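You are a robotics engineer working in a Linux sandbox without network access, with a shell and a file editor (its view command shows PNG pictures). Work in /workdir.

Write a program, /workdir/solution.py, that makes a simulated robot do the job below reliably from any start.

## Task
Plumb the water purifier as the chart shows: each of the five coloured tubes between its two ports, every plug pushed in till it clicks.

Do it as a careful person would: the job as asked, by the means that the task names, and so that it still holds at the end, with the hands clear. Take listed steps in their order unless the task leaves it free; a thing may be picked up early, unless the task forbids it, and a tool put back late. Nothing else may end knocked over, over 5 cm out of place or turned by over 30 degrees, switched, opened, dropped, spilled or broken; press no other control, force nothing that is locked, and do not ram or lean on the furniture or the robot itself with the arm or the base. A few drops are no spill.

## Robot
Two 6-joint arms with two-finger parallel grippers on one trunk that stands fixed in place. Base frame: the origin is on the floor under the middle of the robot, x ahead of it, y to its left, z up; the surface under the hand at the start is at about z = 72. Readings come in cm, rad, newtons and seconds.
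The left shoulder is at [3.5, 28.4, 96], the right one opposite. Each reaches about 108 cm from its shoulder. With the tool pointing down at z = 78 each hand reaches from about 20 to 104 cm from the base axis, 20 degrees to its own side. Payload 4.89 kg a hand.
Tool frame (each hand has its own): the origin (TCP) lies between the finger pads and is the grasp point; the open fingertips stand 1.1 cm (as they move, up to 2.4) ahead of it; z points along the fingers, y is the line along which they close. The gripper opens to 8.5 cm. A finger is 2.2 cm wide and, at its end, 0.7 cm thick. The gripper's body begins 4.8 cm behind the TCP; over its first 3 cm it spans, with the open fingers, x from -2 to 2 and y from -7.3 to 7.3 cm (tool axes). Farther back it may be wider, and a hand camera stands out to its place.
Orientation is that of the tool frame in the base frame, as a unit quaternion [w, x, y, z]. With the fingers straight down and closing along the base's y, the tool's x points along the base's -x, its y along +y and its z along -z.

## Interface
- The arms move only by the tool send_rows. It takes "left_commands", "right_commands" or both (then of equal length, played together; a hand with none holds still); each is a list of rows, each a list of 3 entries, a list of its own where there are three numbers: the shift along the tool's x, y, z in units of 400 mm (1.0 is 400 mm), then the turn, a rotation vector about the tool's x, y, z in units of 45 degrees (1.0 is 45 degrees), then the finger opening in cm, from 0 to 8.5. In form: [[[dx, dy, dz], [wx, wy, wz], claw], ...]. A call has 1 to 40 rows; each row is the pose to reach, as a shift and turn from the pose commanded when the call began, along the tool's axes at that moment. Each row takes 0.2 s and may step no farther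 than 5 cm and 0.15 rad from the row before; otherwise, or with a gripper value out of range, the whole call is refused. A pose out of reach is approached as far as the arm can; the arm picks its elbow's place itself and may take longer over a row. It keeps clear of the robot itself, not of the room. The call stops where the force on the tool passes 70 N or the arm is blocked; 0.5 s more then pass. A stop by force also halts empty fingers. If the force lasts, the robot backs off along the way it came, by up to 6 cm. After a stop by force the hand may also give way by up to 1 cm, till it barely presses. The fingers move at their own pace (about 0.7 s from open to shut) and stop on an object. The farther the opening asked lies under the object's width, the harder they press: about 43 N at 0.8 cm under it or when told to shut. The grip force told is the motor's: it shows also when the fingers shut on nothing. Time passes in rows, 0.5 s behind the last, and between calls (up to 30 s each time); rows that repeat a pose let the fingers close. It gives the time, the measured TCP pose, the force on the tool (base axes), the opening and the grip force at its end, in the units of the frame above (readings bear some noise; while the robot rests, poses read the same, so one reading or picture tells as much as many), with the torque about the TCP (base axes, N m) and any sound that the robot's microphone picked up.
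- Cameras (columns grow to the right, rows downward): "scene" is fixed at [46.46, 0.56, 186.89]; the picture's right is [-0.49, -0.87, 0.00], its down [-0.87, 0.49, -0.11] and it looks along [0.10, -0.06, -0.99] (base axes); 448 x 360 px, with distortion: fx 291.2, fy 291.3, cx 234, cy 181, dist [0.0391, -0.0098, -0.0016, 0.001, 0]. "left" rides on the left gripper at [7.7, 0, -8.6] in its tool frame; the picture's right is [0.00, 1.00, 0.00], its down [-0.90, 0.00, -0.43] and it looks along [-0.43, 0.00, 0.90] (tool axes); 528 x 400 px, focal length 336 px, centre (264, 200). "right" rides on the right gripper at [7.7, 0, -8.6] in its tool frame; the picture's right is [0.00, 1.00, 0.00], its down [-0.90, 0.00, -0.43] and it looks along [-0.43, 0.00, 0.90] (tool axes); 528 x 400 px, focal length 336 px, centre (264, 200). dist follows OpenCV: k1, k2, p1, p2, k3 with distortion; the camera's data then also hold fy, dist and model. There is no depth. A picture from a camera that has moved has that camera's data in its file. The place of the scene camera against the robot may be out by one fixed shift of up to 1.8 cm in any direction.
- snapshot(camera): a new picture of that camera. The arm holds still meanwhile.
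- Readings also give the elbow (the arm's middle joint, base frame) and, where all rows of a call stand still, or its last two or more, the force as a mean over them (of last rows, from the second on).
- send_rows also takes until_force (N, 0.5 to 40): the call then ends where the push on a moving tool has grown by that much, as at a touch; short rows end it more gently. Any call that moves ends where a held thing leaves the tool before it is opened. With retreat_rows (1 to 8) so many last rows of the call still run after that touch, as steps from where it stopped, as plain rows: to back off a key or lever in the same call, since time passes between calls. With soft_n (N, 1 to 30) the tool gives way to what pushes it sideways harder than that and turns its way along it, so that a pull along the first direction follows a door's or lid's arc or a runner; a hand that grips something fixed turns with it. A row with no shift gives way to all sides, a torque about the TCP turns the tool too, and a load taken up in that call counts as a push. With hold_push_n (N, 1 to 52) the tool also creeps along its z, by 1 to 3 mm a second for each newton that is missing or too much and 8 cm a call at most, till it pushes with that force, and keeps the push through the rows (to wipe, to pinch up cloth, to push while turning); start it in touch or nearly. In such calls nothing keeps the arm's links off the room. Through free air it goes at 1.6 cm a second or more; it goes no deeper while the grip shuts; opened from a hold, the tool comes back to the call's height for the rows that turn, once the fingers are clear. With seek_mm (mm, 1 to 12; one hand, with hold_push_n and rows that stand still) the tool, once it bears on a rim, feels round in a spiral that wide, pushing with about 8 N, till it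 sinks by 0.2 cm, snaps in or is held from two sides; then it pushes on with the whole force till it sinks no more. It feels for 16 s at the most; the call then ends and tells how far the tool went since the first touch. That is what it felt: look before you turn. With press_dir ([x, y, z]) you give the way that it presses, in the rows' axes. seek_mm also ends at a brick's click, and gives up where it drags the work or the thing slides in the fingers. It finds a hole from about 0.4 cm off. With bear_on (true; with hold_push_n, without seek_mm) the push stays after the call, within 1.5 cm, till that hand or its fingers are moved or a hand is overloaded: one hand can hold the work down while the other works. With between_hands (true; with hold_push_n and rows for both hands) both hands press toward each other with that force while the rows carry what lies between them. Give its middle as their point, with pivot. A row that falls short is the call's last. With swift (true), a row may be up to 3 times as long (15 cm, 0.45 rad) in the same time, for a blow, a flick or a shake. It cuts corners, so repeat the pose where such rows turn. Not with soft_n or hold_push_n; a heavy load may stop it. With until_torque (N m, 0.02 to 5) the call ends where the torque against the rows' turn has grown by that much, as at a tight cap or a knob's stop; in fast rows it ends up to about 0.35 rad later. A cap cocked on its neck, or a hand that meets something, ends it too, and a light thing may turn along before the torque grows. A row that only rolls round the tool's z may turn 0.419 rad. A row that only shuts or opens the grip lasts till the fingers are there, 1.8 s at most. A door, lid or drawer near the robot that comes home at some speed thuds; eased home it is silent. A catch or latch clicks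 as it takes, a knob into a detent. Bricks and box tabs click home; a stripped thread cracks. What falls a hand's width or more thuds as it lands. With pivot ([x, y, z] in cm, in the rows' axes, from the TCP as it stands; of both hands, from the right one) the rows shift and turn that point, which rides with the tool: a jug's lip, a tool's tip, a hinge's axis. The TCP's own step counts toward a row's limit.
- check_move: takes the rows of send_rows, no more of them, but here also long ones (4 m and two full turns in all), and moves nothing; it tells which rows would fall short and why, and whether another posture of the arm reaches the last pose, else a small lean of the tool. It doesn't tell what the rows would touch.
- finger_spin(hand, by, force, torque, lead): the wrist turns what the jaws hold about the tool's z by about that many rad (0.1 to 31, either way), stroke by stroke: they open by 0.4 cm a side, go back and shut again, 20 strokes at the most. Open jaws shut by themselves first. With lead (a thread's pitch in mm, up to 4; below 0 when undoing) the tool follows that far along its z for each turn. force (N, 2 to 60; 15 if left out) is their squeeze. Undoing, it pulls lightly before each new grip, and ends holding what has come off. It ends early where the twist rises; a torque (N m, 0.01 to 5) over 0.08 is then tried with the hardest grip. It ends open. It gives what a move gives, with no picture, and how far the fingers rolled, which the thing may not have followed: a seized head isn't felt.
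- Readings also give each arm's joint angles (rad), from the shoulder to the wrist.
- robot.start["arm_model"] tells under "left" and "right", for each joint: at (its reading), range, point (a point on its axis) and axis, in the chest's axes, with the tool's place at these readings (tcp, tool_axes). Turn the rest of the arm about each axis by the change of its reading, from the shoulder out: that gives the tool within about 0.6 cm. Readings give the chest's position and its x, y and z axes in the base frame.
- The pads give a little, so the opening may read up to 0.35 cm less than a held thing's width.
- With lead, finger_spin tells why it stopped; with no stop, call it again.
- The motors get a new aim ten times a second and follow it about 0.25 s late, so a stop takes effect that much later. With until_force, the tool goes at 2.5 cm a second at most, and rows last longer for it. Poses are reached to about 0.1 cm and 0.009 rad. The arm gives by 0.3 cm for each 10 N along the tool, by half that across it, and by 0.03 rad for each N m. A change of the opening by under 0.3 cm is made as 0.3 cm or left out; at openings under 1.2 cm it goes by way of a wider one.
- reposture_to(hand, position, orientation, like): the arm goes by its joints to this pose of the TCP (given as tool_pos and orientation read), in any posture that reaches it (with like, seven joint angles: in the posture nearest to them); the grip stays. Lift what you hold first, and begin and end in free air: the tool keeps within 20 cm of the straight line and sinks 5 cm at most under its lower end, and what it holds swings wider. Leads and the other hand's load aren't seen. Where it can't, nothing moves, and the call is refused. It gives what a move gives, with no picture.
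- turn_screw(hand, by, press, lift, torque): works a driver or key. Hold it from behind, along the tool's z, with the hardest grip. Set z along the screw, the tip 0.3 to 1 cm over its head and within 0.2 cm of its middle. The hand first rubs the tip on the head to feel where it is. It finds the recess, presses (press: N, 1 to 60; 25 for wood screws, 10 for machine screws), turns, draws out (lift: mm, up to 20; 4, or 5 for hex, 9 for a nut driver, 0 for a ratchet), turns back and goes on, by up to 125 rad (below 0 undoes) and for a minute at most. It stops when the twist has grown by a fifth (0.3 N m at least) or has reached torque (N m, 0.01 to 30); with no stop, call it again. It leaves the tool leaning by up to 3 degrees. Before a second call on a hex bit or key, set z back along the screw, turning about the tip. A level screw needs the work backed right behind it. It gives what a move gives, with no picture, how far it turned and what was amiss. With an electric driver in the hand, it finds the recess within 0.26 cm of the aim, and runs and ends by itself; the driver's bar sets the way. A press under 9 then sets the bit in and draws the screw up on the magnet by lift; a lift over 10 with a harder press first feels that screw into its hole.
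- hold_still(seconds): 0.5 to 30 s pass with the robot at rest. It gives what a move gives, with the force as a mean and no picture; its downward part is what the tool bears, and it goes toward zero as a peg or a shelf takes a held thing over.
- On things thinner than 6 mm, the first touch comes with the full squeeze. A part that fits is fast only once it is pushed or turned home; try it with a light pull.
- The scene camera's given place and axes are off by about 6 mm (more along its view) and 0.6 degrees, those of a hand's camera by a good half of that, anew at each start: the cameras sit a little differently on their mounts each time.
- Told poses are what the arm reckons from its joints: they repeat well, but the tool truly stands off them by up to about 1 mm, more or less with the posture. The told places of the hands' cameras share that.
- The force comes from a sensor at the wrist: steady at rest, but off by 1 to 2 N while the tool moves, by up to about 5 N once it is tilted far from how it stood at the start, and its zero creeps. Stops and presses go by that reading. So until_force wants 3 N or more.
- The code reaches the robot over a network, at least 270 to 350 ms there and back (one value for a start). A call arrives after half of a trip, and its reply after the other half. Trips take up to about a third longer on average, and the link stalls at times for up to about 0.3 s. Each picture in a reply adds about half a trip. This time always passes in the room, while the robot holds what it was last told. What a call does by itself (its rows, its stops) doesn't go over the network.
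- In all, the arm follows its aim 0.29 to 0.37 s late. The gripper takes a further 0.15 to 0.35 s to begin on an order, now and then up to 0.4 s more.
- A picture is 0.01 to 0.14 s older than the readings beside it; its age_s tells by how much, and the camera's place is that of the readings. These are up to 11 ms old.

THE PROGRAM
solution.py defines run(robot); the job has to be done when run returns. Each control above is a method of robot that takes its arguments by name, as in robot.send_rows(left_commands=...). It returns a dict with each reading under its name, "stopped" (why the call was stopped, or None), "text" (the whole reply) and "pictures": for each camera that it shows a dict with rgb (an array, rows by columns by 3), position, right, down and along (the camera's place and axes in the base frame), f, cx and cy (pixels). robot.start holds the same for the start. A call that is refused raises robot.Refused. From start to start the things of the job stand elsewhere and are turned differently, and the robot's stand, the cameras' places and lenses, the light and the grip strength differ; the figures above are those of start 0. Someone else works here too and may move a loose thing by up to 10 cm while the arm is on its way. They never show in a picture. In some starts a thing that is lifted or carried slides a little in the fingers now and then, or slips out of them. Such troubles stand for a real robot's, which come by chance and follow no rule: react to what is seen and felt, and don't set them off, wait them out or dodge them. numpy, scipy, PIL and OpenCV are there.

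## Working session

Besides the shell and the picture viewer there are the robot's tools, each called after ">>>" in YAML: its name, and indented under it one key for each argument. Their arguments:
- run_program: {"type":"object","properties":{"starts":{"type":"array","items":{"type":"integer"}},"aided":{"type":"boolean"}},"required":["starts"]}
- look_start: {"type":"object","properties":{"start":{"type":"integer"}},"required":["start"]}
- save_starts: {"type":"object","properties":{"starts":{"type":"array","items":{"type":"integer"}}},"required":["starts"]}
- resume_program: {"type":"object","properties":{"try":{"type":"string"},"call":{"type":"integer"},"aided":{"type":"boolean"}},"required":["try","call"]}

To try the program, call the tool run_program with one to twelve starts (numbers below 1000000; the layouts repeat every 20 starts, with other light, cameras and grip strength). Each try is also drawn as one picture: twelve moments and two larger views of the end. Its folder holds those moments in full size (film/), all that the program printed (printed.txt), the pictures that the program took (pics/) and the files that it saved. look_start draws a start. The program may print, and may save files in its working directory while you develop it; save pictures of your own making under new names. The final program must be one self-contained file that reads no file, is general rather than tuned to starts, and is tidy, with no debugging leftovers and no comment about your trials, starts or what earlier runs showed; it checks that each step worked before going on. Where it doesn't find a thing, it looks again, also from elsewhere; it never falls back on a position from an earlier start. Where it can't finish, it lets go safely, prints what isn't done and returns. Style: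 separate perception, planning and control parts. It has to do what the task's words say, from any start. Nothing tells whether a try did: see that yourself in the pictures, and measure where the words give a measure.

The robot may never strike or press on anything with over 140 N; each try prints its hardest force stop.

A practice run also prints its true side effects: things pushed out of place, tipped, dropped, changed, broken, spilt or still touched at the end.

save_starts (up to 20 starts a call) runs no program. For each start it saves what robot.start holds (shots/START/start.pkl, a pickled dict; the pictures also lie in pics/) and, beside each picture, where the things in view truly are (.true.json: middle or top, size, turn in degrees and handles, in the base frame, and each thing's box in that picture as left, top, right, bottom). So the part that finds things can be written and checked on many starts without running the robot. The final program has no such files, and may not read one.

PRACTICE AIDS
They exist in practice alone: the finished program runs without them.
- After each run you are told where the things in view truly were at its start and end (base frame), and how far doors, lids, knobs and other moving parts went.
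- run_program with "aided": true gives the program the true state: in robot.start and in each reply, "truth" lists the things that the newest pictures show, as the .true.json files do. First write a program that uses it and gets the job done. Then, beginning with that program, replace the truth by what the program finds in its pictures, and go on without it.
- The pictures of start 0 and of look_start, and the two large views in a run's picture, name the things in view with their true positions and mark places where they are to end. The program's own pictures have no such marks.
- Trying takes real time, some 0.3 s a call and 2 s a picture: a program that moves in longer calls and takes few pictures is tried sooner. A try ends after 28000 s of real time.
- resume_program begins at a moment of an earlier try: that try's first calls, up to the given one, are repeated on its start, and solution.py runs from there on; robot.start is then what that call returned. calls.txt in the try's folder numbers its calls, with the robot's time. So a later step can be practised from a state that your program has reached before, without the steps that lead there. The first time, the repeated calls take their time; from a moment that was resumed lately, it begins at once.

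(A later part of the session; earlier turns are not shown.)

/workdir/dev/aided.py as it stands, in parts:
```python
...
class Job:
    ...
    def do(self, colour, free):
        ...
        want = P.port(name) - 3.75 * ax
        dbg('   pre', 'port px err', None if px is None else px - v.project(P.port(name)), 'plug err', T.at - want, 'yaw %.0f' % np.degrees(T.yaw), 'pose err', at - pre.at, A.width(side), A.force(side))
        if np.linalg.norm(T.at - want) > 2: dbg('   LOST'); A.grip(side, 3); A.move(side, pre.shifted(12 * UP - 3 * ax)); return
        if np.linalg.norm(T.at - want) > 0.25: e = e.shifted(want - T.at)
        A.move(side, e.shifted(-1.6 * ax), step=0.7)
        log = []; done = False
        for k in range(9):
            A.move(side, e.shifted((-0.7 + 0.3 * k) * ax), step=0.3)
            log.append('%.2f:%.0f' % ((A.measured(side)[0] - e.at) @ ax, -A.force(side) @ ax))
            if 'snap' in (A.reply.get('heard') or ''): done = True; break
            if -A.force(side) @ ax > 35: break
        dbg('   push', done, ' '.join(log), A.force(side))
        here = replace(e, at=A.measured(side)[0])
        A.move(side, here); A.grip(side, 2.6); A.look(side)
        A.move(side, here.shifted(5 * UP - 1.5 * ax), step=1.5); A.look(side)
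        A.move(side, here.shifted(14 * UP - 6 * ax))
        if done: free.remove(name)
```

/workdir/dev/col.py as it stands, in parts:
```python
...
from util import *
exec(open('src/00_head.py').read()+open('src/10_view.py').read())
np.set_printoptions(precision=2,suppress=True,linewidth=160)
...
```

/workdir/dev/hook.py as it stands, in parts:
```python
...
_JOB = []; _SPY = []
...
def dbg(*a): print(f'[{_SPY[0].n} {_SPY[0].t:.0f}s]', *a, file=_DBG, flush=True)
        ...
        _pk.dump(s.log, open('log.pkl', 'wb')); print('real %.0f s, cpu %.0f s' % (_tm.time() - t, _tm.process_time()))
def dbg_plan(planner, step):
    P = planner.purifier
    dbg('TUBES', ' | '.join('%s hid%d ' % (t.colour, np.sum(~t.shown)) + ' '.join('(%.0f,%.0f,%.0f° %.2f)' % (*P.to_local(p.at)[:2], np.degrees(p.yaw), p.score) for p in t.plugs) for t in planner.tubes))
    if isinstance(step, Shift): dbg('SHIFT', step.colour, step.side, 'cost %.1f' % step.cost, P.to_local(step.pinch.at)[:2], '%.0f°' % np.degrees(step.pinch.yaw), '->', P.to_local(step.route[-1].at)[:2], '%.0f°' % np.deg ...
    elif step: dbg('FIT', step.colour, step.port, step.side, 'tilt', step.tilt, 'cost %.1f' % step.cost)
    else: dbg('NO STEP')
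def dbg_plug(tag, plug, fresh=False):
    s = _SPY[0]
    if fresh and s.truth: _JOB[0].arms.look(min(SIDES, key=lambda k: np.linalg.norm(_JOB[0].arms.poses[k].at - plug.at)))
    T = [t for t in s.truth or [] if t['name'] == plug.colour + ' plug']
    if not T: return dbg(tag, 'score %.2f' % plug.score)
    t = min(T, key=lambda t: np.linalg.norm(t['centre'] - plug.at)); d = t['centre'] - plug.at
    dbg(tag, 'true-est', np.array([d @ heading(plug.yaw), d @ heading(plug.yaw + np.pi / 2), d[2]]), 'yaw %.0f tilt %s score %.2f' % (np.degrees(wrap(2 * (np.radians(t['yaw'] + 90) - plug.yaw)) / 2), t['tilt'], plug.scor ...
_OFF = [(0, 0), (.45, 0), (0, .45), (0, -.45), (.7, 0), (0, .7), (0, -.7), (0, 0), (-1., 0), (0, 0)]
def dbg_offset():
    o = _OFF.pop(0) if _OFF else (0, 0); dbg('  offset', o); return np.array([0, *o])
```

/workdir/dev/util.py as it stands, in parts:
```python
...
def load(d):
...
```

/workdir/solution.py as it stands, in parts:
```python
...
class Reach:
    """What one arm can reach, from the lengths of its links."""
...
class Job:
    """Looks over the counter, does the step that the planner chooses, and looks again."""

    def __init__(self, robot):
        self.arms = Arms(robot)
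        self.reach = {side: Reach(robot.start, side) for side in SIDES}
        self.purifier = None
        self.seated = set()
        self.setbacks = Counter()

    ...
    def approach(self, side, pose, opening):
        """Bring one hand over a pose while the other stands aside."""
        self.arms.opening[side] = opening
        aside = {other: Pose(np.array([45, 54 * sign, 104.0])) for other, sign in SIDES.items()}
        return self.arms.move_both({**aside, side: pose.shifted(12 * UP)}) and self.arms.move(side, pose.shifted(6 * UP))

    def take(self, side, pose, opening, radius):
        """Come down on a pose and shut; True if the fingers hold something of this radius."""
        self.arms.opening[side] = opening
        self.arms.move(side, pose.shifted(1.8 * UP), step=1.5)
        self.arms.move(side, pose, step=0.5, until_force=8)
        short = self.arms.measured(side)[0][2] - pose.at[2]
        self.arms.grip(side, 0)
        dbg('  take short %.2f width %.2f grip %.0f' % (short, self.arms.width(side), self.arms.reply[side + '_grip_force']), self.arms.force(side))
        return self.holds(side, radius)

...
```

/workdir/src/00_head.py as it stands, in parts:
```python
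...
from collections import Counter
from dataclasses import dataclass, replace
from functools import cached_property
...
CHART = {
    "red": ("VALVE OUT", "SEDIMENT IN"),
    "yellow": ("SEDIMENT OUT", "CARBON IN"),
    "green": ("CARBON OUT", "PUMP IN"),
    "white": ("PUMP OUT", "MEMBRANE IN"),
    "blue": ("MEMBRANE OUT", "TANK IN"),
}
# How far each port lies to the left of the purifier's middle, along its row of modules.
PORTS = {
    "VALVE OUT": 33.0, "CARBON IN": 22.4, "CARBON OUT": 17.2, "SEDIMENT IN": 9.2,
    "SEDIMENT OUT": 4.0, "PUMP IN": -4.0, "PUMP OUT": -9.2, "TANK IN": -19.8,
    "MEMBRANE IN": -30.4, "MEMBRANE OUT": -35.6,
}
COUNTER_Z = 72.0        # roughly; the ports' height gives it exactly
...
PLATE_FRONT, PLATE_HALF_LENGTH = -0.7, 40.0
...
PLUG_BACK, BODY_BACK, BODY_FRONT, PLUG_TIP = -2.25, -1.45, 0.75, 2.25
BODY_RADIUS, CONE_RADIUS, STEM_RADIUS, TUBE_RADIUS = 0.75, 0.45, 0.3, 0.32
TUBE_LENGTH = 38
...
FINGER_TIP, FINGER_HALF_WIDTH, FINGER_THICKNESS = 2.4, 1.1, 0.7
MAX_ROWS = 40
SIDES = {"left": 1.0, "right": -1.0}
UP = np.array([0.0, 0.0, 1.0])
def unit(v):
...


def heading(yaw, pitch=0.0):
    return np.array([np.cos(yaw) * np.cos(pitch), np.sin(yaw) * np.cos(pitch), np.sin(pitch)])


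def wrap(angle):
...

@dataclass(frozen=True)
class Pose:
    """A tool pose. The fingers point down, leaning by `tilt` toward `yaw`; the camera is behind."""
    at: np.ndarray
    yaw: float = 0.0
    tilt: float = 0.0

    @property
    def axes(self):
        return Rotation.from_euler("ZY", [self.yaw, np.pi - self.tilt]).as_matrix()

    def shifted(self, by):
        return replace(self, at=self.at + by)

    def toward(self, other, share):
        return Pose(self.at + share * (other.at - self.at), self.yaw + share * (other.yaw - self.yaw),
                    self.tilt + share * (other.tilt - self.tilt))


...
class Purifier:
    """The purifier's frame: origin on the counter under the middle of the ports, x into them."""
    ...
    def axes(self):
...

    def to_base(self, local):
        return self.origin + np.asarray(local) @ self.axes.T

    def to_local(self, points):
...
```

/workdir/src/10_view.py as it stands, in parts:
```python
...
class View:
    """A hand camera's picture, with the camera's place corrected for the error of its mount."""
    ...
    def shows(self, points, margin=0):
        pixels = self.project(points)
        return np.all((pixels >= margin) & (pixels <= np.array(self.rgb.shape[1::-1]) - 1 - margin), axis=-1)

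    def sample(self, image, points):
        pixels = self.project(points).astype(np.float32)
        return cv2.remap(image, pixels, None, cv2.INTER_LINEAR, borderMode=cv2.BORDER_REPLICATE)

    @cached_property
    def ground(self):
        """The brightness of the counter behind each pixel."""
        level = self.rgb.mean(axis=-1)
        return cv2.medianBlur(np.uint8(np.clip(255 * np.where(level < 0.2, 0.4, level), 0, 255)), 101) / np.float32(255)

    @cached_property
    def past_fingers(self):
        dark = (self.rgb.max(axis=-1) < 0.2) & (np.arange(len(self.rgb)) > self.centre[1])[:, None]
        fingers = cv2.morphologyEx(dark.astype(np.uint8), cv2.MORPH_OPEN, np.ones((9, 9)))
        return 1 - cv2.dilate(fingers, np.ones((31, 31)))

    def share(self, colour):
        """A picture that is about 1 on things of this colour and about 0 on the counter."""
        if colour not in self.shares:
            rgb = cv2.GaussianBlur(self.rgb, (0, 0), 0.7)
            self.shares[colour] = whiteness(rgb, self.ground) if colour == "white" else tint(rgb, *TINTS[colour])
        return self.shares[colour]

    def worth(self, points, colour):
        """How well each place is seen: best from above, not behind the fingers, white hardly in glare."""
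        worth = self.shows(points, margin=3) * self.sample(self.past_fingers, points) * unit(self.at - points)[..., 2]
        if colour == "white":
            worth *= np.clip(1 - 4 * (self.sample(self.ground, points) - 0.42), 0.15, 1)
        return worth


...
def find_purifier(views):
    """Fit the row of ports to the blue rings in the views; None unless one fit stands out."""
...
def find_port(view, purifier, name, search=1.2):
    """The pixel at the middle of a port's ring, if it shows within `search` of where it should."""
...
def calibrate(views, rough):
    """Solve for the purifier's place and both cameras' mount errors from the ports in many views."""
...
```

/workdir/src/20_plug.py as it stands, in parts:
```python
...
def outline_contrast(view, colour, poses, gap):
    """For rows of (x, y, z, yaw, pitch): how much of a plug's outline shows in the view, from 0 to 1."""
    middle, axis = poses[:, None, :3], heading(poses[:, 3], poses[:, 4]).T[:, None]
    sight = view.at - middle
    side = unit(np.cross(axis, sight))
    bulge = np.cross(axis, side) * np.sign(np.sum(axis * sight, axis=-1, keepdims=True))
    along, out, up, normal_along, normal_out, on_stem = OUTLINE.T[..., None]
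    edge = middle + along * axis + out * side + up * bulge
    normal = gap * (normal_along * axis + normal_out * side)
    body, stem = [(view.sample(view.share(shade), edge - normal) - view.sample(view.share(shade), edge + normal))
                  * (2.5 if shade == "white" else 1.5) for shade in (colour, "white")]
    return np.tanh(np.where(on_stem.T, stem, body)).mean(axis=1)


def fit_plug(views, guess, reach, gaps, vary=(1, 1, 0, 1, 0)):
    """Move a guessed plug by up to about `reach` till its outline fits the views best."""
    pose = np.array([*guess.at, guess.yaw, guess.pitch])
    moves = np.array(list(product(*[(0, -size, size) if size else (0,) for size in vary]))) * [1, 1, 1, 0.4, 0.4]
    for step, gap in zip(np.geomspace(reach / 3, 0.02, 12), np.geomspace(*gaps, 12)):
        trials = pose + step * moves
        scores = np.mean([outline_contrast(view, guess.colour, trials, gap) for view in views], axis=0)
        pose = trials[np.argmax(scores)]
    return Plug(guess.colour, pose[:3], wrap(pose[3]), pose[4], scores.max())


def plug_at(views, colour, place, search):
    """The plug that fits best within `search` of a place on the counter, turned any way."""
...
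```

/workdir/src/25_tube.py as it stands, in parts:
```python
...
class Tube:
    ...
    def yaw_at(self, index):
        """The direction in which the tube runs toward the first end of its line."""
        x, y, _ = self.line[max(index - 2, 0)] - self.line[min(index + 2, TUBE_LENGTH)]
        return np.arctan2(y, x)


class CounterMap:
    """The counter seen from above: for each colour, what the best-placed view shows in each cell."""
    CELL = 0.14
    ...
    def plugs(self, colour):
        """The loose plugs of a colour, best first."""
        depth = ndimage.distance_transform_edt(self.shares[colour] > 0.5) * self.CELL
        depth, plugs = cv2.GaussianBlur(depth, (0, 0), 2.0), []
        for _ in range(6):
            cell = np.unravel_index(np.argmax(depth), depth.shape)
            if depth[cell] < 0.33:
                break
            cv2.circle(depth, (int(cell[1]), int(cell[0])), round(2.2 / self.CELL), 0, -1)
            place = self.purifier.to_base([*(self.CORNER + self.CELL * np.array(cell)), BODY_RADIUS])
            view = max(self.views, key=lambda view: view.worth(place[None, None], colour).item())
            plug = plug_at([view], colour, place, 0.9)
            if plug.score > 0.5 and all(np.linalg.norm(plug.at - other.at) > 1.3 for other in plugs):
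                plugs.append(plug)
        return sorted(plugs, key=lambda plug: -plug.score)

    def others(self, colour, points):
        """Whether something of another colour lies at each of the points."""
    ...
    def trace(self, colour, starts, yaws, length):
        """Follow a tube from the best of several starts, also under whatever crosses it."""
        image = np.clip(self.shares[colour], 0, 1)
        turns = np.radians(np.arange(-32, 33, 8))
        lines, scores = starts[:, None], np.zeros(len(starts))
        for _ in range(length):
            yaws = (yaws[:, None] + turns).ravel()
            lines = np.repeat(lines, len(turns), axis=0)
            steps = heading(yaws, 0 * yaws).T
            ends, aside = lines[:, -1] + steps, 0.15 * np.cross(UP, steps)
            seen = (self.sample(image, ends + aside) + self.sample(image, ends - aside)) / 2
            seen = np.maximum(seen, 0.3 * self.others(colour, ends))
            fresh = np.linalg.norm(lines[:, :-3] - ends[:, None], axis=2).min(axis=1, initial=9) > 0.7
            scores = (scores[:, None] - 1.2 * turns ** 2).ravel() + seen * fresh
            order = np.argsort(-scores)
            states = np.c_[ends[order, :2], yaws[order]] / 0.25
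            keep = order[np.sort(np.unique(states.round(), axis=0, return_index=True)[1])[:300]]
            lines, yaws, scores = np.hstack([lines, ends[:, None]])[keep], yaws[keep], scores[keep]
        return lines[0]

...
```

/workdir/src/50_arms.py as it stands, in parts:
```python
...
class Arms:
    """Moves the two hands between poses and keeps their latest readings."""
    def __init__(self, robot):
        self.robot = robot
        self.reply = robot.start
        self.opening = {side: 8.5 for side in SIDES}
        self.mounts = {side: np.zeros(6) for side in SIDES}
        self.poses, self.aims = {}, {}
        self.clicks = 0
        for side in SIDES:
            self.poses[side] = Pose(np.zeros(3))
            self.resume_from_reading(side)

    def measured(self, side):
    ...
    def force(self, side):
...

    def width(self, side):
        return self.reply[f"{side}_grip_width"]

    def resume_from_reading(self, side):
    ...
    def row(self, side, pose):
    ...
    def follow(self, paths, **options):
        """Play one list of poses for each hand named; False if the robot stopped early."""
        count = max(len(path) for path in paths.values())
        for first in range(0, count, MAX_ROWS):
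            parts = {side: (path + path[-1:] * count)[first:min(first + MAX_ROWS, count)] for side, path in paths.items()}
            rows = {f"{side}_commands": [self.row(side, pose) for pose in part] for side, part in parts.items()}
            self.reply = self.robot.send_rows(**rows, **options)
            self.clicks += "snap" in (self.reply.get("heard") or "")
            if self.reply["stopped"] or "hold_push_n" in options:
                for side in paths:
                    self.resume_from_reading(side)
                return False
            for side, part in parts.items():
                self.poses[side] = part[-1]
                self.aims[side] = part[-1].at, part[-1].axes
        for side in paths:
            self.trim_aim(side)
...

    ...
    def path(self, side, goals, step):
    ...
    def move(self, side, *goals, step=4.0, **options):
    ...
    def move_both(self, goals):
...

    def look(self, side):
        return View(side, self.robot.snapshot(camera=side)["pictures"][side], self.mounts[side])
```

View /workdir/v/m.png

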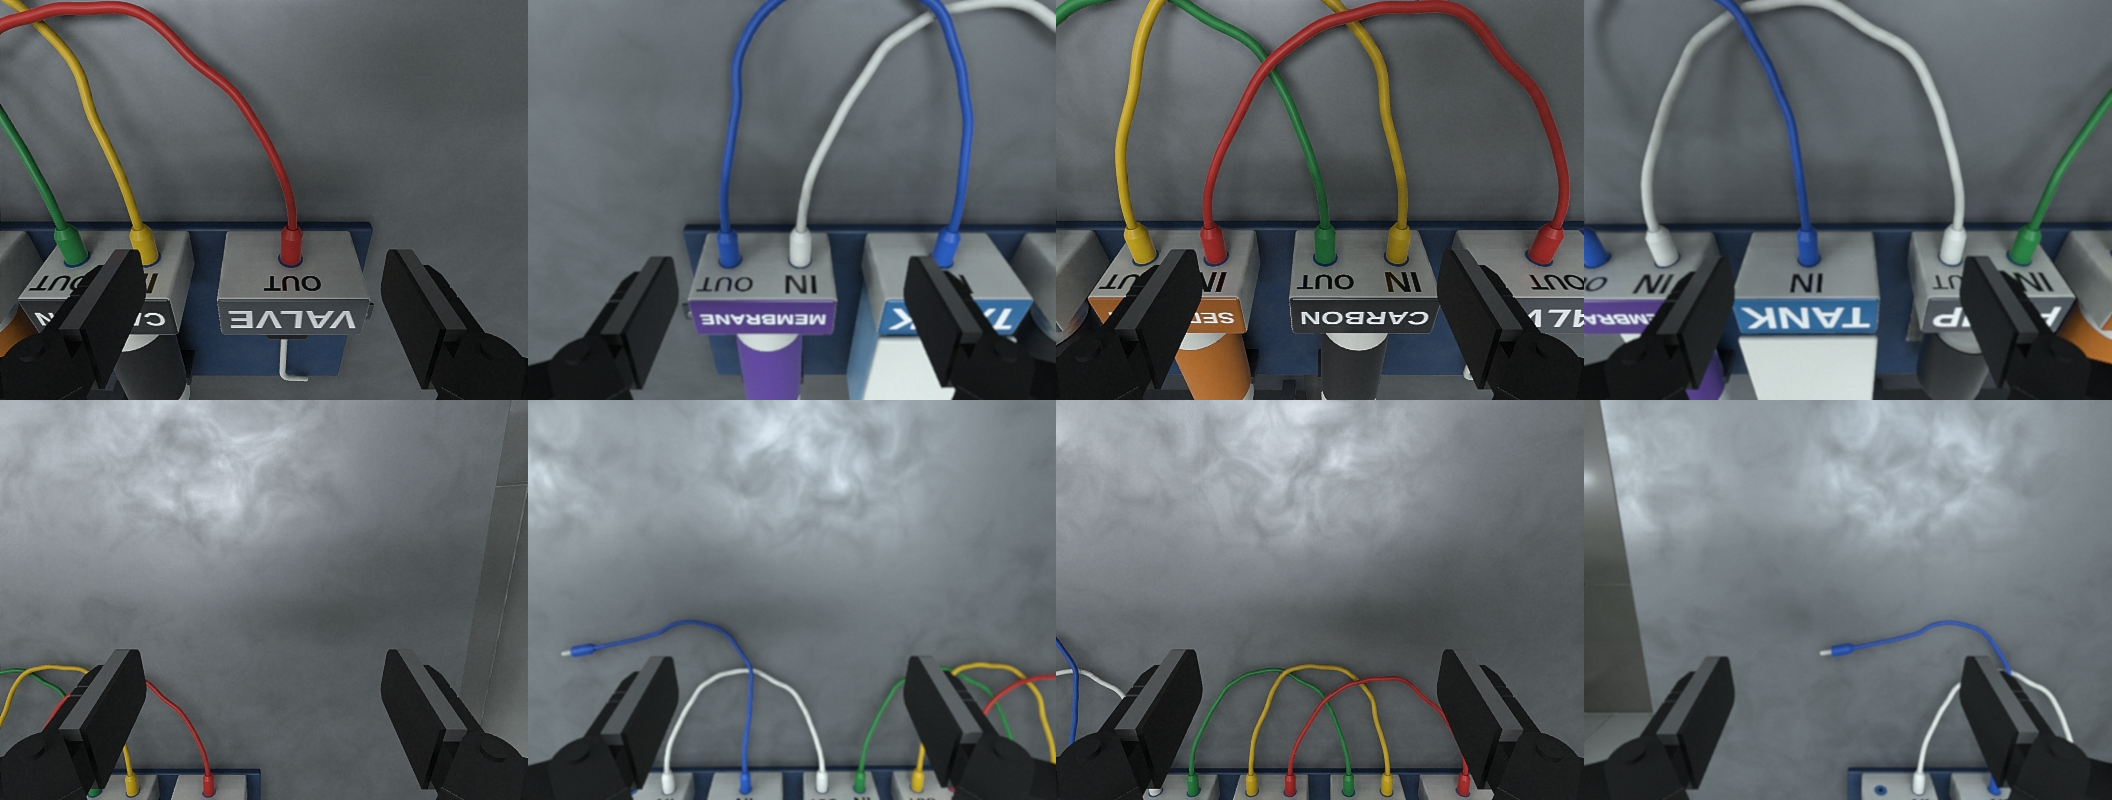

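```bash
cd /workdir && python3 - <<'E'
s=open('src/10_view.py').read()
a=s.index('    @cached_property\n    def ground'); b=s.index('    def share(self')
s=s[:a]+'''    @cached_property
    def ground(self):
        """The brightness of the counter behind each pixel."""
        level = self.rgb.mean(axis=-1)
        lit = np.float32(level > 0.25)
        nearby = (cv2.blur(level * lit, (121, 121)) + 0.004) / (cv2.blur(lit, (121, 121)) + 0.01)
        return cv2.medianBlur(np.uint8(np.clip(255 * np.where(lit, level, nearby), 0, 255)), 101) / np.float32(255)

    @cached_property
    def past_open_fingers(self):
        free = np.ones(self.rgb.shape[:2], np.uint8)
        for sign in (1, -1):
            cv2.fillPoly(free, [np.int32(self.centre + self.focal * OPEN_FINGER_IN_VIEW * [sign, 1])], 0)
        return free

'''+s[b:]
s=s.replace('self.sample(self.past_fingers, points) * unit(self.at - points)[..., 2]','self.sample(self.past_open_fingers, points)\n        worth = worth * unit(self.at - points)[..., 2]')
open('src/10_view.py','w').write(s)

s=open('src/00_head.py').read()
s=s.replace('''MAX_ROWS = 40''','''OPEN_FINGER_IN_VIEW = np.array([(0.32, 0.1), (0.5, 0.1), (0.9, 0.4), (0.9, 0.7), (0.6, 0.7), (0.4, 0.45), (0.3, 0.26)])
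MAX_ROWS = 40''')
open('src/00_head.py','w').write(s)

s=open('src/25_tube.py').read()
s=s.replace('''        for _ in range(6):
''','''        for _ in range(15):
''').replace('''            if depth[cell] < 0.33:
''','''            if depth[cell] < 0.33 or sum(plug.score > 0.7 for plug in plugs) == 2:
''').replace('''            view = max(self.views, key=lambda view: view.worth(place[None, None], colour).item())
            plug = plug_at([view], colour, place, 0.9)
''','''            plug = plug_near(best_view(self.views, place, colour), colour, place)
''')
open('src/25_tube.py','w').write(s)

s=open('src/20_plug.py').read()
a=s.index('def fit_plug')
s=s[:a]+'''def fit_plug(view, guess, reach, gaps, vary=(1, 1, 0, 0.4)):
    """Move a guessed plug by up to about `reach` till its outline fits the view best."""
    pose = np.array([*guess.at, guess.yaw])
    moves = np.array(list(product(*[(0, -size, size) if size else (0,) for size in vary])))
    for step, gap in zip(np.geomspace(reach / 3, 0.02, 12), np.geomspace(*gaps, 12)):
        trials = pose + step * moves
        scores = outline_contrast(view, guess.colour, trials, gap)
        pose = trials[np.argmax(scores)]
    return Plug(guess.colour, pose[:3], wrap(pose[3]), float(scores.max()))


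def plug_near(view, colour, place):
    """The plug that fits best around a place on the counter, turned any way."""
    ticks = np.linspace(-0.9, 0.9, 7)
    trials = np.array([*place, 0]) + list(product(ticks, ticks, [0], np.radians(np.arange(0, 360, 10))))
    best = trials[np.argmax(outline_contrast(view, colour, trials, 0.3))]
    return fit_plug(view, Plug(colour, best[:3], best[3]), 0.6, (0.3, 0.2))


def plug_in_port(views, purifier, port):
    """The plug that stands in a port, home or not; None if none of the right colour shows there."""
    guess = purifier.seated_plug(port)
    plug = fit_plug(best_view(views, guess.at, guess.colour), guess, 1.2, (0.3, 0.15), vary=(1, 0.2, 0, 0))
    return plug if plug.score > 0.42 else None


def best_view(views, place, colour):
    return max(views, key=lambda view: view.worth(place[None, None], colour).item())


'''
s=s.replace('''(x, y, z, yaw, pitch)''','(x, y, z, yaw)').replace('heading(poses[:, 3], poses[:, 4]).T[:, None]','heading(poses[:, 3])[:, None]')
open('src/20_plug.py','w').write(s)

s=open('src/00_head.py').read()
s=s.replace('''def heading(yaw, pitch=0.0):
    return np.array([np.cos(yaw) * np.cos(pitch), np.sin(yaw) * np.cos(pitch), np.sin(pitch)])
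''','''def heading(yaw):
    return np.stack([np.cos(yaw), np.sin(yaw), np.zeros_like(yaw)], axis=-1)
''')
a=s.index('@dataclass\nclass Plug'); b=s.index('@dataclass\nclass Purifier')
s=s[:b]+'''@dataclass
class Plug:
    colour: str
    at: np.ndarray
    yaw: float
    score: float = 0.0

    def point(self, along):
        return self.at + along * heading(self.yaw)


'''+s[b:a].rstrip()+'''

    def seated_plug(self, port):
        return Plug(COLOUR_OF[port], self.port(port) - BODY_FRONT * self.forward, self.yaw)


'''
s=s.replace('''    def to_base(self, local):''','''    @property
    def forward(self):
        return heading(self.yaw)

    def to_base(self, local):''')
s=s.replace('''# How far each port lies''','''COLOUR_OF = {port: colour for colour, ports in CHART.items() for port in ports}
# How far each port lies''')
open('src/00_head.py','w').write(s)
s=open('src/25_tube.py').read()
s=s.replace('heading(yaws, 0 * yaws).T','heading(yaws)')
open('src/25_tube.py','w').write(s)
E
cat > src/40_plan.py <<'E'
# The tubes wait in a row, plugs toward the purifier, and are fitted in this order. For each: how far
# to the left it waits, and the port it goes to first, so that its other plug trails on bare counter.
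QUEUE = {
    "green": (-2, "CARBON OUT"), "yellow": (28, "SEDIMENT OUT"), "red": (47, "SEDIMENT IN"),
    "white": (-25, "PUMP OUT"), "blue": (-46, "TANK IN"),
}
ON_BODY, BEHIND_CONE = -0.8, -3.7       # where the fingers hold a plug, along it
PLUG_OPENING, TUBE_OPENING = 2.6, 3.2
TILTS = (0.17, 0.26, 0.35)
# Corners of the fingertips and finger roots (the first eight), the knuckles and the camera.
HAND_CORNERS = np.array([(x * sx, y * sy, z) for x, y, z in ((1.1, 2.3, 2.4), (1.5, 3.5, -1.4), (2.2, 6.8, -4.8))
                         for sx, sy in product((1, -1), (1, -1))] + [(10.0, 3.0, -8.0), (10.0, -3.0, -8.0)])


def plug_grip(plug, tilt, along=ON_BODY):
    """The tool pose that holds a plug, with the fingertips just above the plug's underside."""
    depth = FINGER_TIP - (BODY_RADIUS - 0.08 - FINGER_HALF_WIDTH * np.sin(tilt)) / np.cos(tilt)
    pose = Pose(plug.point(along), plug.yaw, tilt)
    return pose.shifted(-depth * pose.axes[:, 2])


@dataclass
class Step:
    cost: float
    side: str
    colour: str


@dataclass
class Shift(Step):
    """Pinch a tube, carry it along a route and lay it down at the route's end."""
    pinch: Pose
    route: list


@dataclass
class Fit(Step):
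    """Take a plug from the counter and push it into a port."""
    plug: Plug
    tilt: float
    port: str


@dataclass
class Press(Step):
    """Push home, from behind, a plug that stands in its port but has not clicked."""
    grip: Pose
    port: str


def cheapest(steps):
    return min((step for step in steps if step and step.cost < np.inf), key=lambda step: step.cost, default=None)


@dataclass
class Progress:
    seated: set = field(default_factory=set)            # ports whose plug is home
    setbacks: Counter = field(default_factory=Counter)  # for each tube, failed steps since its last good one
    shifts: Counter = field(default_factory=Counter)    # for each tube, how often it was laid elsewhere

    def seated_ports(self, colour):
        return [port for port in CHART[colour] if port in self.seated]

    def open_ports(self, colour):
        return [port for port in CHART[colour] if port not in self.seated]


class Planner:
    """Chooses the next step from one look over the counter."""

    def __init__(self, counter, reach, progress):
        self.counter, self.purifier, self.reach, self.progress = counter, counter.purifier, reach, progress
        found = [counter.tube(colour, progress.seated_ports(colour)) for colour in QUEUE if progress.open_ports(colour)]
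        self.tubes = [tube for tube in found if tube]

    def next_step(self, unlatched):
        """Finish the tube that is begun; else line up what lies astray; else begin the next tube."""
        if unlatched:
            return cheapest(self.press(port, plug) for port, plug in unlatched.items())
        begun = [tube for tube in self.tubes if self.progress.seated_ports(tube.colour)]
        loose = [tube for tube in self.tubes if not self.progress.seated_ports(tube.colour)]
        for tube in begun:
            if step := self.fit(tube) or self.draw_out(tube):
                return step
        if step := cheapest(self.line_up(tube) for tube in loose if not self.waits(tube)):
            return step
        for tube in loose:
            if step := self.fit(tube) or self.line_up(tube):
                return step
        return None

    def waits(self, tube):
        x, y, _ = self.purifier.to_local(tube.line[tube.shown]).T
        askew = max(abs(wrap(plug.yaw - self.purifier.yaw)) for plug in tube.plugs)
        placed = x.max() < -12 and np.abs(y - QUEUE[tube.colour][0]).max() < 13 and askew < 0.6
        return placed or self.progress.shifts[tube.colour] >= 3

    # --- what a pose costs

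    def effort(self, side, poses):
        """A cost that grows as the arm reaches across or nears its limit, and is infinite beyond it."""
        slack = min(self.reach[side].slack(pose) for pose in poses)
        across = max(-SIDES[side] * pose.at[1] for pose in poses)
        return np.inf if slack < 1.5 else 0.1 * across + 0.5 * max(6 - slack, 0)

    def hits_purifier(self, pose):
        x, y, z = self.purifier.to_local(pose.at + HAND_CORNERS @ pose.axes.T).T
        modules = (np.abs(y) < PLATE_HALF_LENGTH + 1) & (x > np.where(z < 10, PLATE_FRONT - 0.2, 2.5))
        plugs = [y[:8].min() - 1 < PORTS[port] < y[:8].max() + 1 for port in self.progress.seated]
        return modules.any() or (any(plugs) and x[:8].max() > -6)

    def clutter(self, colour, middle, yaw, length, opening, own_radius):
        """The area (cm²) of other things where the fingers come down around a tube or a plug."""
        half_width = opening / 2 + FINGER_THICKNESS + 0.2
        along, across = np.mgrid[-length / 2:length / 2:0.2, -half_width:half_width:0.2].reshape(2, -1, 1)
        points = middle + along * heading(yaw) + across * heading(yaw + np.pi / 2)
        own = (self.counter.sample(self.counter.shares[colour], points) > 0.6) & (np.abs(across[:, 0]) > own_radius + 0.6)
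        return 0.04 * np.sum(own | self.counter.others(colour, points))

    def pinches(self, tube, best, indices):
        """Places to pinch a tube, with their costs; after a setback another place is the favourite."""
        best += (0, 3, -3, 5, -5)[self.progress.setbacks[tube.colour] % 5]
        for index in indices:
            if tube.shown[index - 1:index + 2].all():
                at, yaw = tube.line[index], tube.yaw_at(index)
                beneath = sum(other.distance(at) < 1.3 for other in self.tubes if other is not tube)
                clutter = self.clutter(tube.colour, at, yaw, 2.8, TUBE_OPENING, TUBE_RADIUS)
                for turned in (yaw, wrap(yaw + np.pi)):
                    pinch = Pose(at + (FINGER_TIP + 0.07 - TUBE_RADIUS) * UP, turned)
                    if not self.hits_purifier(pinch):
                        yield abs(index - best) + 12 * (clutter + beneath), index, pinch

    # --- the steps

    def press(self, port, plug):
        grips = [plug_grip(plug, tilt, BEHIND_CONE) for tilt in TILTS]
        return cheapest(Press(self.effort(side, [grip, grip.shifted(12 * UP)]) + 10 * grip.tilt, side, plug.colour, grip, port)
                        for side, grip in product(SIDES, grips))

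    def fit(self, tube):
        """Take the tube's next plug to its port, if it lies free and has not just failed twice."""
        if not tube.plugs or self.progress.setbacks[tube.colour] % 3 == 2:
            return None
        port = max(self.progress.open_ports(tube.colour), key=lambda port: port == QUEUE[tube.colour][1])
        plug = min(tube.plugs, key=lambda plug: np.linalg.norm(plug.at - self.purifier.port(port)))
        if self.clutter(tube.colour, plug.point(-0.9), plug.yaw, 3.4, PLUG_OPENING, BODY_RADIUS) > 0.2:
            return None
        steps = []
        for side, tilt in product(SIDES, TILTS):
            grip, home = plug_grip(plug, tilt), plug_grip(self.purifier.seated_plug(port), tilt)
            if not self.hits_purifier(grip):
                cost = self.effort(side, [grip, grip.shifted(12 * UP), home]) + 10 * tilt
                steps.append(Fit(cost, side, tube.colour, plug, tilt, port))
        return cheapest(steps)

    def line_up(self, tube):
        """Lift a loose tube by its middle till it hangs clear, and lay it down in its place in the row."""
        place = QUEUE[tube.colour][0]
        covering = [other for other in self.tubes if other is not tube and other.distance(tube.line[~tube.shown]) < 1]
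        away = sum((unit(tube.line.mean(axis=0) - other.line.mean(axis=0)) for other in covering), np.zeros(3))
        backs = {}
        for back in (-45, -42, -39, -36):
            bed = self.purifier.to_base(list(product(np.arange(back, back + 23, 0.25), place + np.arange(-6, 7, 4), [0])))
            backs[back] = 0.6 * abs(back + 42) + self.counter.others(tube.colour, bed).sum()
        steps = []
        for cost, index, pinch in self.pinches(tube, TUBE_LENGTH // 2, range(8, TUBE_LENGTH - 7)):
            hang = max(index, TUBE_LENGTH - index) + 3
            slid = pinch.shifted(7 * away / max(np.linalg.norm(away), 1) + 1.5 * UP)
            slid = pinch if self.hits_purifier(slid) else slid
            legs = tube.line[index - 8] + tube.line[index + 8] - 2 * tube.line[index]
            same_way_up = np.copysign(np.pi / 2, np.cross(legs, heading(pinch.yaw))[2])
            for side, back, yaw in product(SIDES, backs, (same_way_up, -same_way_up)):
                end = Pose(self.purifier.to_base([back, place, FINGER_TIP + 0.25]), self.purifier.yaw + yaw)
                arc = [end.shifted(hang * (ahead * self.purifier.forward + height * UP))
                       for ahead, height in ((1.05, 1.15), (0.8, 0.9), (0.4, 0.58), (0.12, 0.22))]
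                route = [slid, slid.shifted(1.1 * hang * UP), *arc, end]
                total = (cost + backs[back] + 15 * len(covering) + self.effort(side, [pinch, *route[1:3], end])
                         + abs(end.yaw - pinch.yaw) + 15 * (yaw != same_way_up))
                steps.append(Shift(total, side, tube.colour, pinch, route))
        return cheapest(steps)

    def draw_out(self, tube):
        """Pinch a tube near its loose plug and lay that end on bare counter, within reach of its seated end."""
        anchor = PORTS[self.progress.seated_ports(tube.colour)[0]]
        outward = np.sign(PORTS[self.progress.open_ports(tube.colour)[0]] - anchor)
        steps = []
        for cost, index, pinch in self.pinches(tube, 4, range(2, 17)):
            span, along = 0.85 * (TUBE_LENGTH - index), tube.yaw_at(index)
            for bearing, splay in product((0.5, 0.8, 1.1), (0.7, 1.2)):
                at = self.purifier.to_base([-3 - span * np.cos(bearing), anchor + outward * span * np.sin(bearing), FINGER_TIP + 0.25])
                yaw = self.purifier.yaw + outward * splay
                plug_place = at + (index + 1.5) * heading(yaw)
                crowding = (5 * self.clutter(tube.colour, plug_place, yaw, 6, 5, np.inf)
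                            + 2 * max(self.purifier.to_local(plug_place)[0] + 10, 0))
                end = Pose(at, pinch.yaw + wrap(yaw - along))
                route = [pinch.shifted(2 * UP - 3 * heading(along)), pinch.shifted(6 * UP - 3 * heading(along)),
                         end.shifted(6 * UP + 3 * heading(yaw)), end]
                steps += [Shift(cost + crowding + self.effort(side, [pinch, *route]) + 2 * abs(end.yaw - pinch.yaw),
                                side, tube.colour, pinch, route) for side in SIDES]
        return cheapest(steps)


E
python3 - <<'E'
s=open('/workdir/src/25_tube.py').read()
s=s.replace('''        return np.arctan2(y, x)
''','''        return np.arctan2(y, x)

    def distance(self, points):
        return np.linalg.norm(self.line - np.reshape(points, (-1, 1, 3)), axis=2).min(initial=np.inf)
''')
open('/workdir/src/25_tube.py','w').write(s)
E
sed -i 's/^from dataclasses import dataclass, replace/from dataclasses import dataclass, field, replace/' src/00_head.py
cat > src/60_job.py <<'E'
class Job:
    """Looks over the counter, does the step that the planner chooses, and looks again."""
    MAX_LOOKS = 60

    def __init__(self, robot):
        self.arms = Arms(robot)
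        self.reach = {side: Reach(robot.start, side) for side in SIDES}
        self.progress = Progress()
        self.purifier = None

    def run(self):
        if not self.locate_purifier():
            return
        doers = {Shift: self.shift, Fit: self.fit, Press: self.press}
        fruitless = 0
        for _ in range(self.MAX_LOOKS):
            views = self.survey(fruitless)
            unlatched = self.check_ports(views)
            if len(self.progress.seated) == len(PORTS):
                return
            planner = Planner(CounterMap(views, self.purifier), self.reach, self.progress)
            step = planner.next_step(unlatched)
            dbg_plan(planner, step)
            if step is None:
                fruitless += 1
                if fruitless > 4:
                    return
                continue
            fruitless = 0
            done = doers[type(step)](step)
            if not done: dbg('  SETBACK')
            self.progress.setbacks[step.colour] = 0 if done else self.progress.setbacks[step.colour] + 1

    # --- looking

    def look_from(self, frame, x, y, z, yaw=0.0, tilt=0.0, offset=0.0):
        """A picture from each hand, the two standing mirror-wise in a frame, both `offset` to the left."""
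        self.arms.opening = dict.fromkeys(SIDES, MAX_OPENING)
        self.arms.move_both({side: Pose(frame.to_base([x, offset + y * sign, z]), frame.yaw + yaw * sign, tilt)
                             for side, sign in SIDES.items()})
        return [self.arms.look(side) for side in SIDES]

    def locate_purifier(self):
        robot_frame = Purifier(COUNTER_Z * UP, 0.0)
        for vantage in ((50, 22, 26, 0, 0.4), (56, 18, 28, 0, 0.35), (46, 30, 30, 0, 0.45), (62, 26, 30, 0, 0.3)):
            views = self.look_from(robot_frame, *vantage)
            rough = find_purifier(views)
            if rough is None:
                continue
            for close in ((-16, 22, 18, 0, 0.6), (-9, 24, 15, 0.55, 0.3), (-9, 24, 15, -0.55, 0.3),
                          (-8, 20, 14, 0, 0), (-9, 20, 12, 0, 0.65)):
                views += self.look_from(rough, *close)
            if found := calibrate(views, rough):
                self.purifier, self.arms.mounts = found
                dbg(self.purifier)
                return True
        return False

    def survey(self, variant):
        """Four pictures that cover the counter; each variant takes them from other places."""
        x, y, z = ((-37, 0, 33), (-30, 7, 36), (-34, -7, 40), (-24, 0, 30))[variant % 4]
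        nearer = np.copysign(13.5, sum(pose.at[1] for pose in self.arms.poses.values()))
        return [view for offset in (nearer, -nearer) for view in self.look_from(self.purifier, x, 27, z, 0, -0.05, y + offset)]

    def check_ports(self, views):
        """Look closely at each port that is not as believed; return the plugs that stand in one unlatched."""
        unlatched = {}
        for port in PORTS:
            if bool(plug_in_port(views, self.purifier, port)) == (port in self.progress.seated):
                continue
            side = "left" if self.purifier.port(port)[1] > 0 else "right"
            self.approach(side, Pose(self.purifier.to_base([-9, PORTS[port], 9]), self.purifier.yaw, 0.25), MAX_OPENING)
            view = self.arms.look(side)
            plug = plug_in_port([view], self.purifier, port)
            dbg('  CLOSE LOOK', port, port in self.progress.seated, plug)
            if plug and port not in self.progress.seated:
                unlatched[port] = plug
            elif not plug and find_port(view, self.purifier, port) is not None:
                self.progress.seated.discard(port)
        return unlatched

    # --- handling

    def approach(self, side, pose, opening):
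        """Bring one hand over a pose while the other stands aside."""
        self.arms.opening[side] = opening
        aside = {other: Pose(np.array([45, 54 * sign, 104.0])) for other, sign in SIDES.items()}
        return self.arms.move_both({**aside, side: pose.shifted(12 * UP)}) and self.arms.move(side, pose.shifted(6 * UP))

    def take(self, side, pose, opening, radius):
        """Come down on a pose and shut the fingers; unless they hold a thing of this radius, let go again."""
        self.arms.opening[side] = opening
        self.arms.move(side, pose.shifted(1.8 * UP), step=1.5)
        self.arms.move(side, pose, step=0.5, until_force=8)
        short = self.arms.measured(side)[0][2] - pose.at[2]
        self.arms.grip(side, 0)
        dbg('  take short %.2f width %.2f grip %.0f' % (short, self.arms.width(side), self.arms.reply[side + '_grip_force']))
        if self.holds(side, radius):
            return True
        self.let_go(side)
        return False

    def holds(self, side, radius):
        return -0.35 < self.arms.width(side) - 2 * radius < 0.15

    def carry(self, side, route, radius):
        """Carry what is held along a route; if it snags or is lost, set it down and return False."""
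        guard = {"until_force": 10} if self.progress.seated else {}
        if self.arms.move(side, *route, step=2.5, **guard) and self.holds(side, radius):
            return True
        dbg('  CARRY FAILED', self.arms.reply['stopped'], self.arms.width(side), self.arms.force(side))
        self.set_down(side)
        return False

    def set_down(self, side):
        """Lower whatever is still in the hand onto the counter, away from the modules, and let go."""
        if self.arms.width(side) > 0.15:
            pose = self.arms.poses[side]
            x, y, z = self.purifier.to_local(pose.at)
            for height in (z, FINGER_TIP + 0.3):
                self.arms.move(side, replace(pose, at=self.purifier.to_base([min(x, -12), y, height])), step=1, until_force=10)
        self.let_go(side)

    def let_go(self, side, opening=4.0):
        self.arms.grip(side, opening)
        pose, back = self.arms.poses[side], -self.purifier.forward
        self.arms.move(side, pose.shifted(4 * UP + 0.4 * back), pose.shifted(11 * UP + 2 * back), step=2)

    def push(self, side, travel, force):
        """Push toward the purifier, a little at a time, up to a click, a travel or a force; then ease off."""
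        arms, forward = self.arms, self.purifier.forward
        clicks, start = arms.clicks, arms.measured(side)[0]
        log = []
        for _ in range(int((travel + 2) / 0.25)):
            if arms.clicks > clicks or (arms.measured(side)[0] - start) @ forward > travel or arms.push(side, forward) > force:
                break
            arms.move(side, arms.poses[side].shifted(0.25 * forward))
            log.append('%.2f:%.0f' % ((arms.measured(side)[0] - start) @ forward - travel, arms.push(side, forward)))
        dbg('  push', arms.clicks > clicks, ' '.join(log))
        arms.move(side, replace(arms.poses[side], at=arms.measured(side)[0]))

    # --- the steps

    def shift(self, step):
        side, end = step.side, step.route[-1]
        if not (self.approach(side, step.pinch, TUBE_OPENING) and self.take(side, step.pinch, TUBE_OPENING, TUBE_RADIUS)
                and self.carry(side, [*step.route[:-1], end.shifted(1.5 * UP)], TUBE_RADIUS)):
            return False
        self.arms.move(side, end, step=0.5, until_force=8)
        self.let_go(side, 6.0)
        self.progress.shifts[step.colour] += 1
        return True

    def fit(self, step):
        side, forward = step.side, self.purifier.forward
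        if not self.approach(side, plug_grip(step.plug, step.tilt), 4.0):
            return False
        plug = fit_plug(self.arms.look(side), step.plug, 0.9, (0.3, 0.1))
        dbg_plug('  hover', plug)
        grip, home = plug_grip(plug, step.tilt), plug_grip(self.purifier.seated_plug(step.port), step.tilt)
        lifted = grip.shifted(7 * UP - max(self.purifier.to_local(grip.at)[0] + 6, 0) * forward)
        route = [lifted, home.shifted(3 * UP - 8 * forward), home.shifted(-3.5 * forward)]
        if not (plug.score > 0.5 and self.take(side, grip, PLUG_OPENING, BODY_RADIUS) and self.carry(side, route, BODY_RADIUS)):
            return False
        dbg_plug('  held', replace(self.purifier.seated_plug(step.port), at=self.purifier.seated_plug(step.port).at - 3.5 * forward), side)
        home = home.shifted(dbg_offset())
        clicks = self.arms.clicks
        if not self.enter(side, home):
            self.arms.move(side, self.arms.poses[side].shifted(-3 * forward), step=1)
            self.set_down(side)
            return False
        if self.arms.clicks == clicks:
            self.push(side, (home.at - self.arms.measured(side)[0]) @ forward + 0.2, dbg_force(32))
        clicked = self.arms.clicks > clicks
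        self.let_go(side)
        if clicked:
            self.progress.seated.add(step.port)
        return clicked

    def enter(self, side, home):
        """Bring the stem into the port, feeling for the hole if it meets the rim."""
        arms, forward = self.arms, self.purifier.forward
        arms.move(side, home.shifted(-2.2 * forward), step=1)
        if arms.move(side, home.shifted(-0.7 * forward), step=0.25, until_force=6):
            return True
        dbg('  rim', arms.measured(side)[0] - home.at, arms.force(side))
        sank = not arms.feel_for_hole(side, forward)
        dbg('  seek', arms.measured(side)[0] - home.at, arms.reply['stopped'], arms.reply.get('heard'))
        arms.move(side, replace(home, at=arms.poses[side].at))
        return sank and self.holds(side, BODY_RADIUS)

    def press(self, step):
        side, clicks = step.side, self.arms.clicks
        if not (self.approach(side, step.grip, TUBE_OPENING) and self.take(side, step.grip, TUBE_OPENING, TUBE_RADIUS)):
            return False
        home = plug_grip(self.purifier.seated_plug(step.port), step.grip.tilt, PLUG_BACK - FINGER_HALF_WIDTH)
        self.push(side, (home.at - step.grip.at) @ self.purifier.forward + 1.0, 45)
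        clicked = self.arms.clicks > clicks
        self.let_go(side)
        if clicked:
            self.progress.seated.add(step.port)
        return clicked


def run(robot):
    job = Job(robot)
    job.run()
    print(len(job.progress.seated), 'seated')
E
python3 - <<'E'
s=open('/workdir/src/50_arms.py').read()
s=s.replace('''            if self.reply["stopped"] or "hold_push_n" in options:
''','''            if self.reply["stopped"]:
''')
s=s.replace('''    def width(self, side):''','''    def push(self, side, direction):
        return -self.force(side) @ direction

    def width(self, side):''')
s=s.replace('''    def look(self, side):''','''    def feel_for_hole(self, side, direction):
        pose = self.poses[side]
        ended = self.follow({side: [pose] * 2}, hold_push_n=10, seek_mm=9, press_dir=(pose.axes.T @ direction).tolist())
        self.resume_from_reading(side)
        return ended

    def look(self, side):''').replace('8.5 for side','MAX_OPENING for side')
open('/workdir/src/50_arms.py','w').write(s)
s=open('/workdir/src/00_head.py').read()
s=s.replace('MAX_ROWS = 40','MAX_OPENING, MAX_ROWS = 8.5, 40')
open('/workdir/src/00_head.py','w').write(s)
s=open('/workdir/dev/hook.py').read()
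a=s.index('def dbg_plan')
s=s[:a]+'''def dbg_plan(planner, step):
    P = planner.purifier
    dbg('TUBES', ' | '.join('%s%s ' % (t.colour, ' hid%d' % np.sum(~t.shown) if not t.shown.all() else '') + ' '.join('(%.0f,%.0f,%.0f°%s)' % (*P.to_local(p.at)[:2], np.degrees(p.yaw), ' %.2f' % p.score if p.score < .7 else '') for p in t.plugs) for t in planner.tubes))
    if isinstance(step, Shift): dbg('SHIFT', step.colour, step.side, 'cost %.1f' % step.cost, P.to_local(step.pinch.at)[:2].round(), '%.0f°' % np.degrees(step.pinch.yaw), '->', P.to_local(step.route[-1].at)[:2].round(), '%.0f°' % np.degrees(step.route[-1].yaw))
    elif step: dbg(type(step).__name__.upper(), step.colour, step.port, step.side, 'cost %.1f' % step.cost)
    else: dbg('NO STEP')
def dbg_plug(tag, plug, side=None):
    s = _SPY[0]
    if side and s.truth: _JOB[0].arms.look(side)
    T = [t for t in s.truth or [] if t['name'] == plug.colour + ' plug']
    if not T: return side or dbg(tag, 'score %.2f' % plug.score)
    t = min(T, key=lambda t: np.linalg.norm(t['centre'] - plug.at)); d = t['centre'] - plug.at
    dbg(tag, 'true-est', np.array([d @ heading(plug.yaw), d @ heading(plug.yaw + np.pi / 2), d[2]]), 'yaw %.0f tilt %s score %.2f' % (np.degrees(wrap(2 * (np.radians(t['yaw'] + 90) - plug.yaw)) / 2), t['tilt'], plug.score))
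_OFF = []; _FORCE = []
def dbg_offset():
    o = _OFF.pop(0) if _OFF else (0, 0)
    if any(o): dbg('  offset', o)
    return np.array([0, *o])
def dbg_force(f): return (_FORCE.pop(0) if _FORCE else 0) or f
'''
open('/workdir/dev/hook.py','w').write(s)
E
./build.sh; cat >> solution.py <<'E'
_OFF[:] = [(0, 0), (0, 0), (.55, 0), (0, 0), (0, -.6), (0, 0), (0, .6)]
_FORCE[:] = [0, 4, 0, 0, 0, 0, 0, 4, 0, 0]
E
cat > dev/t_plan.py <<'E'
import sys,time; sys.path.insert(0,'dev')
from util import *
exec(''.join(open(f).read() for f in sorted(glob.glob('src/[0-4]*.py'))))
np.set_printoptions(precision=1,suppress=True)
for d in sys.argv[1:]:
    L=load(d)
    st=pickle.load(open('shots/%d/start.pkl'%(int(d.split('start')[1])%20),'rb'))
    S=[e for e in L if 'survey' in e['tag']]
    for k in (0,20):
        O=S[k:k+4]; t0=time.time()
        P=Purifier(*O[0]['purifier']); V=[View(e['side'],e['pic'],e['mounts'][e['side']]) for e in O]
        pl=Planner(CounterMap(V,P),{s:Reach(st,s) for s in SIDES},Progress()); t1=time.time()
        s=pl.next_step({}); t2=time.time()
        print(d,'%.1f %.1f'%(t1-t0,t2-t1),[(t.colour,int((~t.shown).sum()),len(t.plugs),(lambda s:s and (s.side[0],round(float(s.cost)),round(P.to_local(s.route[-1].at)[0])))(pl.line_up(t))) for t in pl.tubes],type(s).__name__,[p for p in PORTS if plug_in_port(V,P,p)])
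E
python3 dev/t_plan.py runs/010_start{0,1,6,19}
```

```text
built
runs/010_start0 1.9 0.8 [('green', 0, 2, ('l', 5, -42)), ('yellow', 0, 2, ('l', 4, -42)), ('red', 1, 2, ('l', 27, -39)), ('white', 0, 2, ('r', 19, -42)), ('blue', 1, 2, ('r', 17, -39))] Shift []
runs/010_start0 1.8 0.1 [('green', 0, 2, ('r', 0, -42)), ('yellow', 0, 2, ('l', -2, -42)), ('red', 0, 2, ('l', -2, -39)), ('white', 8, 2, ('r', 2, -42)), ('blue', 0, 2, ('r', -3, -39))] Shift []
runs/010_start1 1.7 0.8 [('green', 0, 2, ('l', 12, -45)), ('yellow', 0, 2, ('l', 9, -42)), ('red', 0, 2, ('l', 0, -45)), ('white', 1, 2, ('r', -2, -42)), ('blue', 2, 2, ('r', 17, -42))] Shift []
runs/010_start1 1.7 0.2 [('green', 0, 2, ('l', 3, -42)), ('yellow', 0, 2, ('l', -3, -42)), ('red', 0, 2, ('l', -5, -42)), ('white', 5, 2, ('r', 1, -42)), ('blue', 0, 2, ('r', -4, -42))] Shift []
runs/010_start6 1.7 0.5 [('green', 0, 2, ('l', 18, -45)), ('yellow', 0, 2, ('l', 1, -42)), ('red', 3, 2, ('l', 46, -42)), ('white', 0, 2, ('r', -2, -42)), ('blue', 16, 2, ('r', 67, -42))] Shift []
runs/010_start6 1.6 0.0 [('yellow', 0, 2, ('l', 6, -42)), ('red', 0, 2, ('l', 16, -42)), ('white', 0, 2, ('r', -2, -42)), ('blue', 19, 2, None)] Fit ['CARBON OUT', 'PUMP IN']
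runs/010_start19 1.8 0.9 [('green', 0, 2, ('l', 1, -42)), ('yellow', 0, 2, ('l', 6, -45)), ('red', 0, 2, ('l', 0, -42)), ('white', 0, 2, ('r', 0, -42)), ('blue', 4, 2, ('r', 18, -42))] Shift []
runs/010_start19 1.8 0.0 [('green', 0, 2, ('r', -1, -42)), ('yellow', 0, 2, ('l', -2, -42)), ('red', 0, 2, ('l', -4, -42)), ('white', 3, 2, ('r', -1, -42)), ('blue', 0, 2, ('r', -5, -42))] Fit []
```

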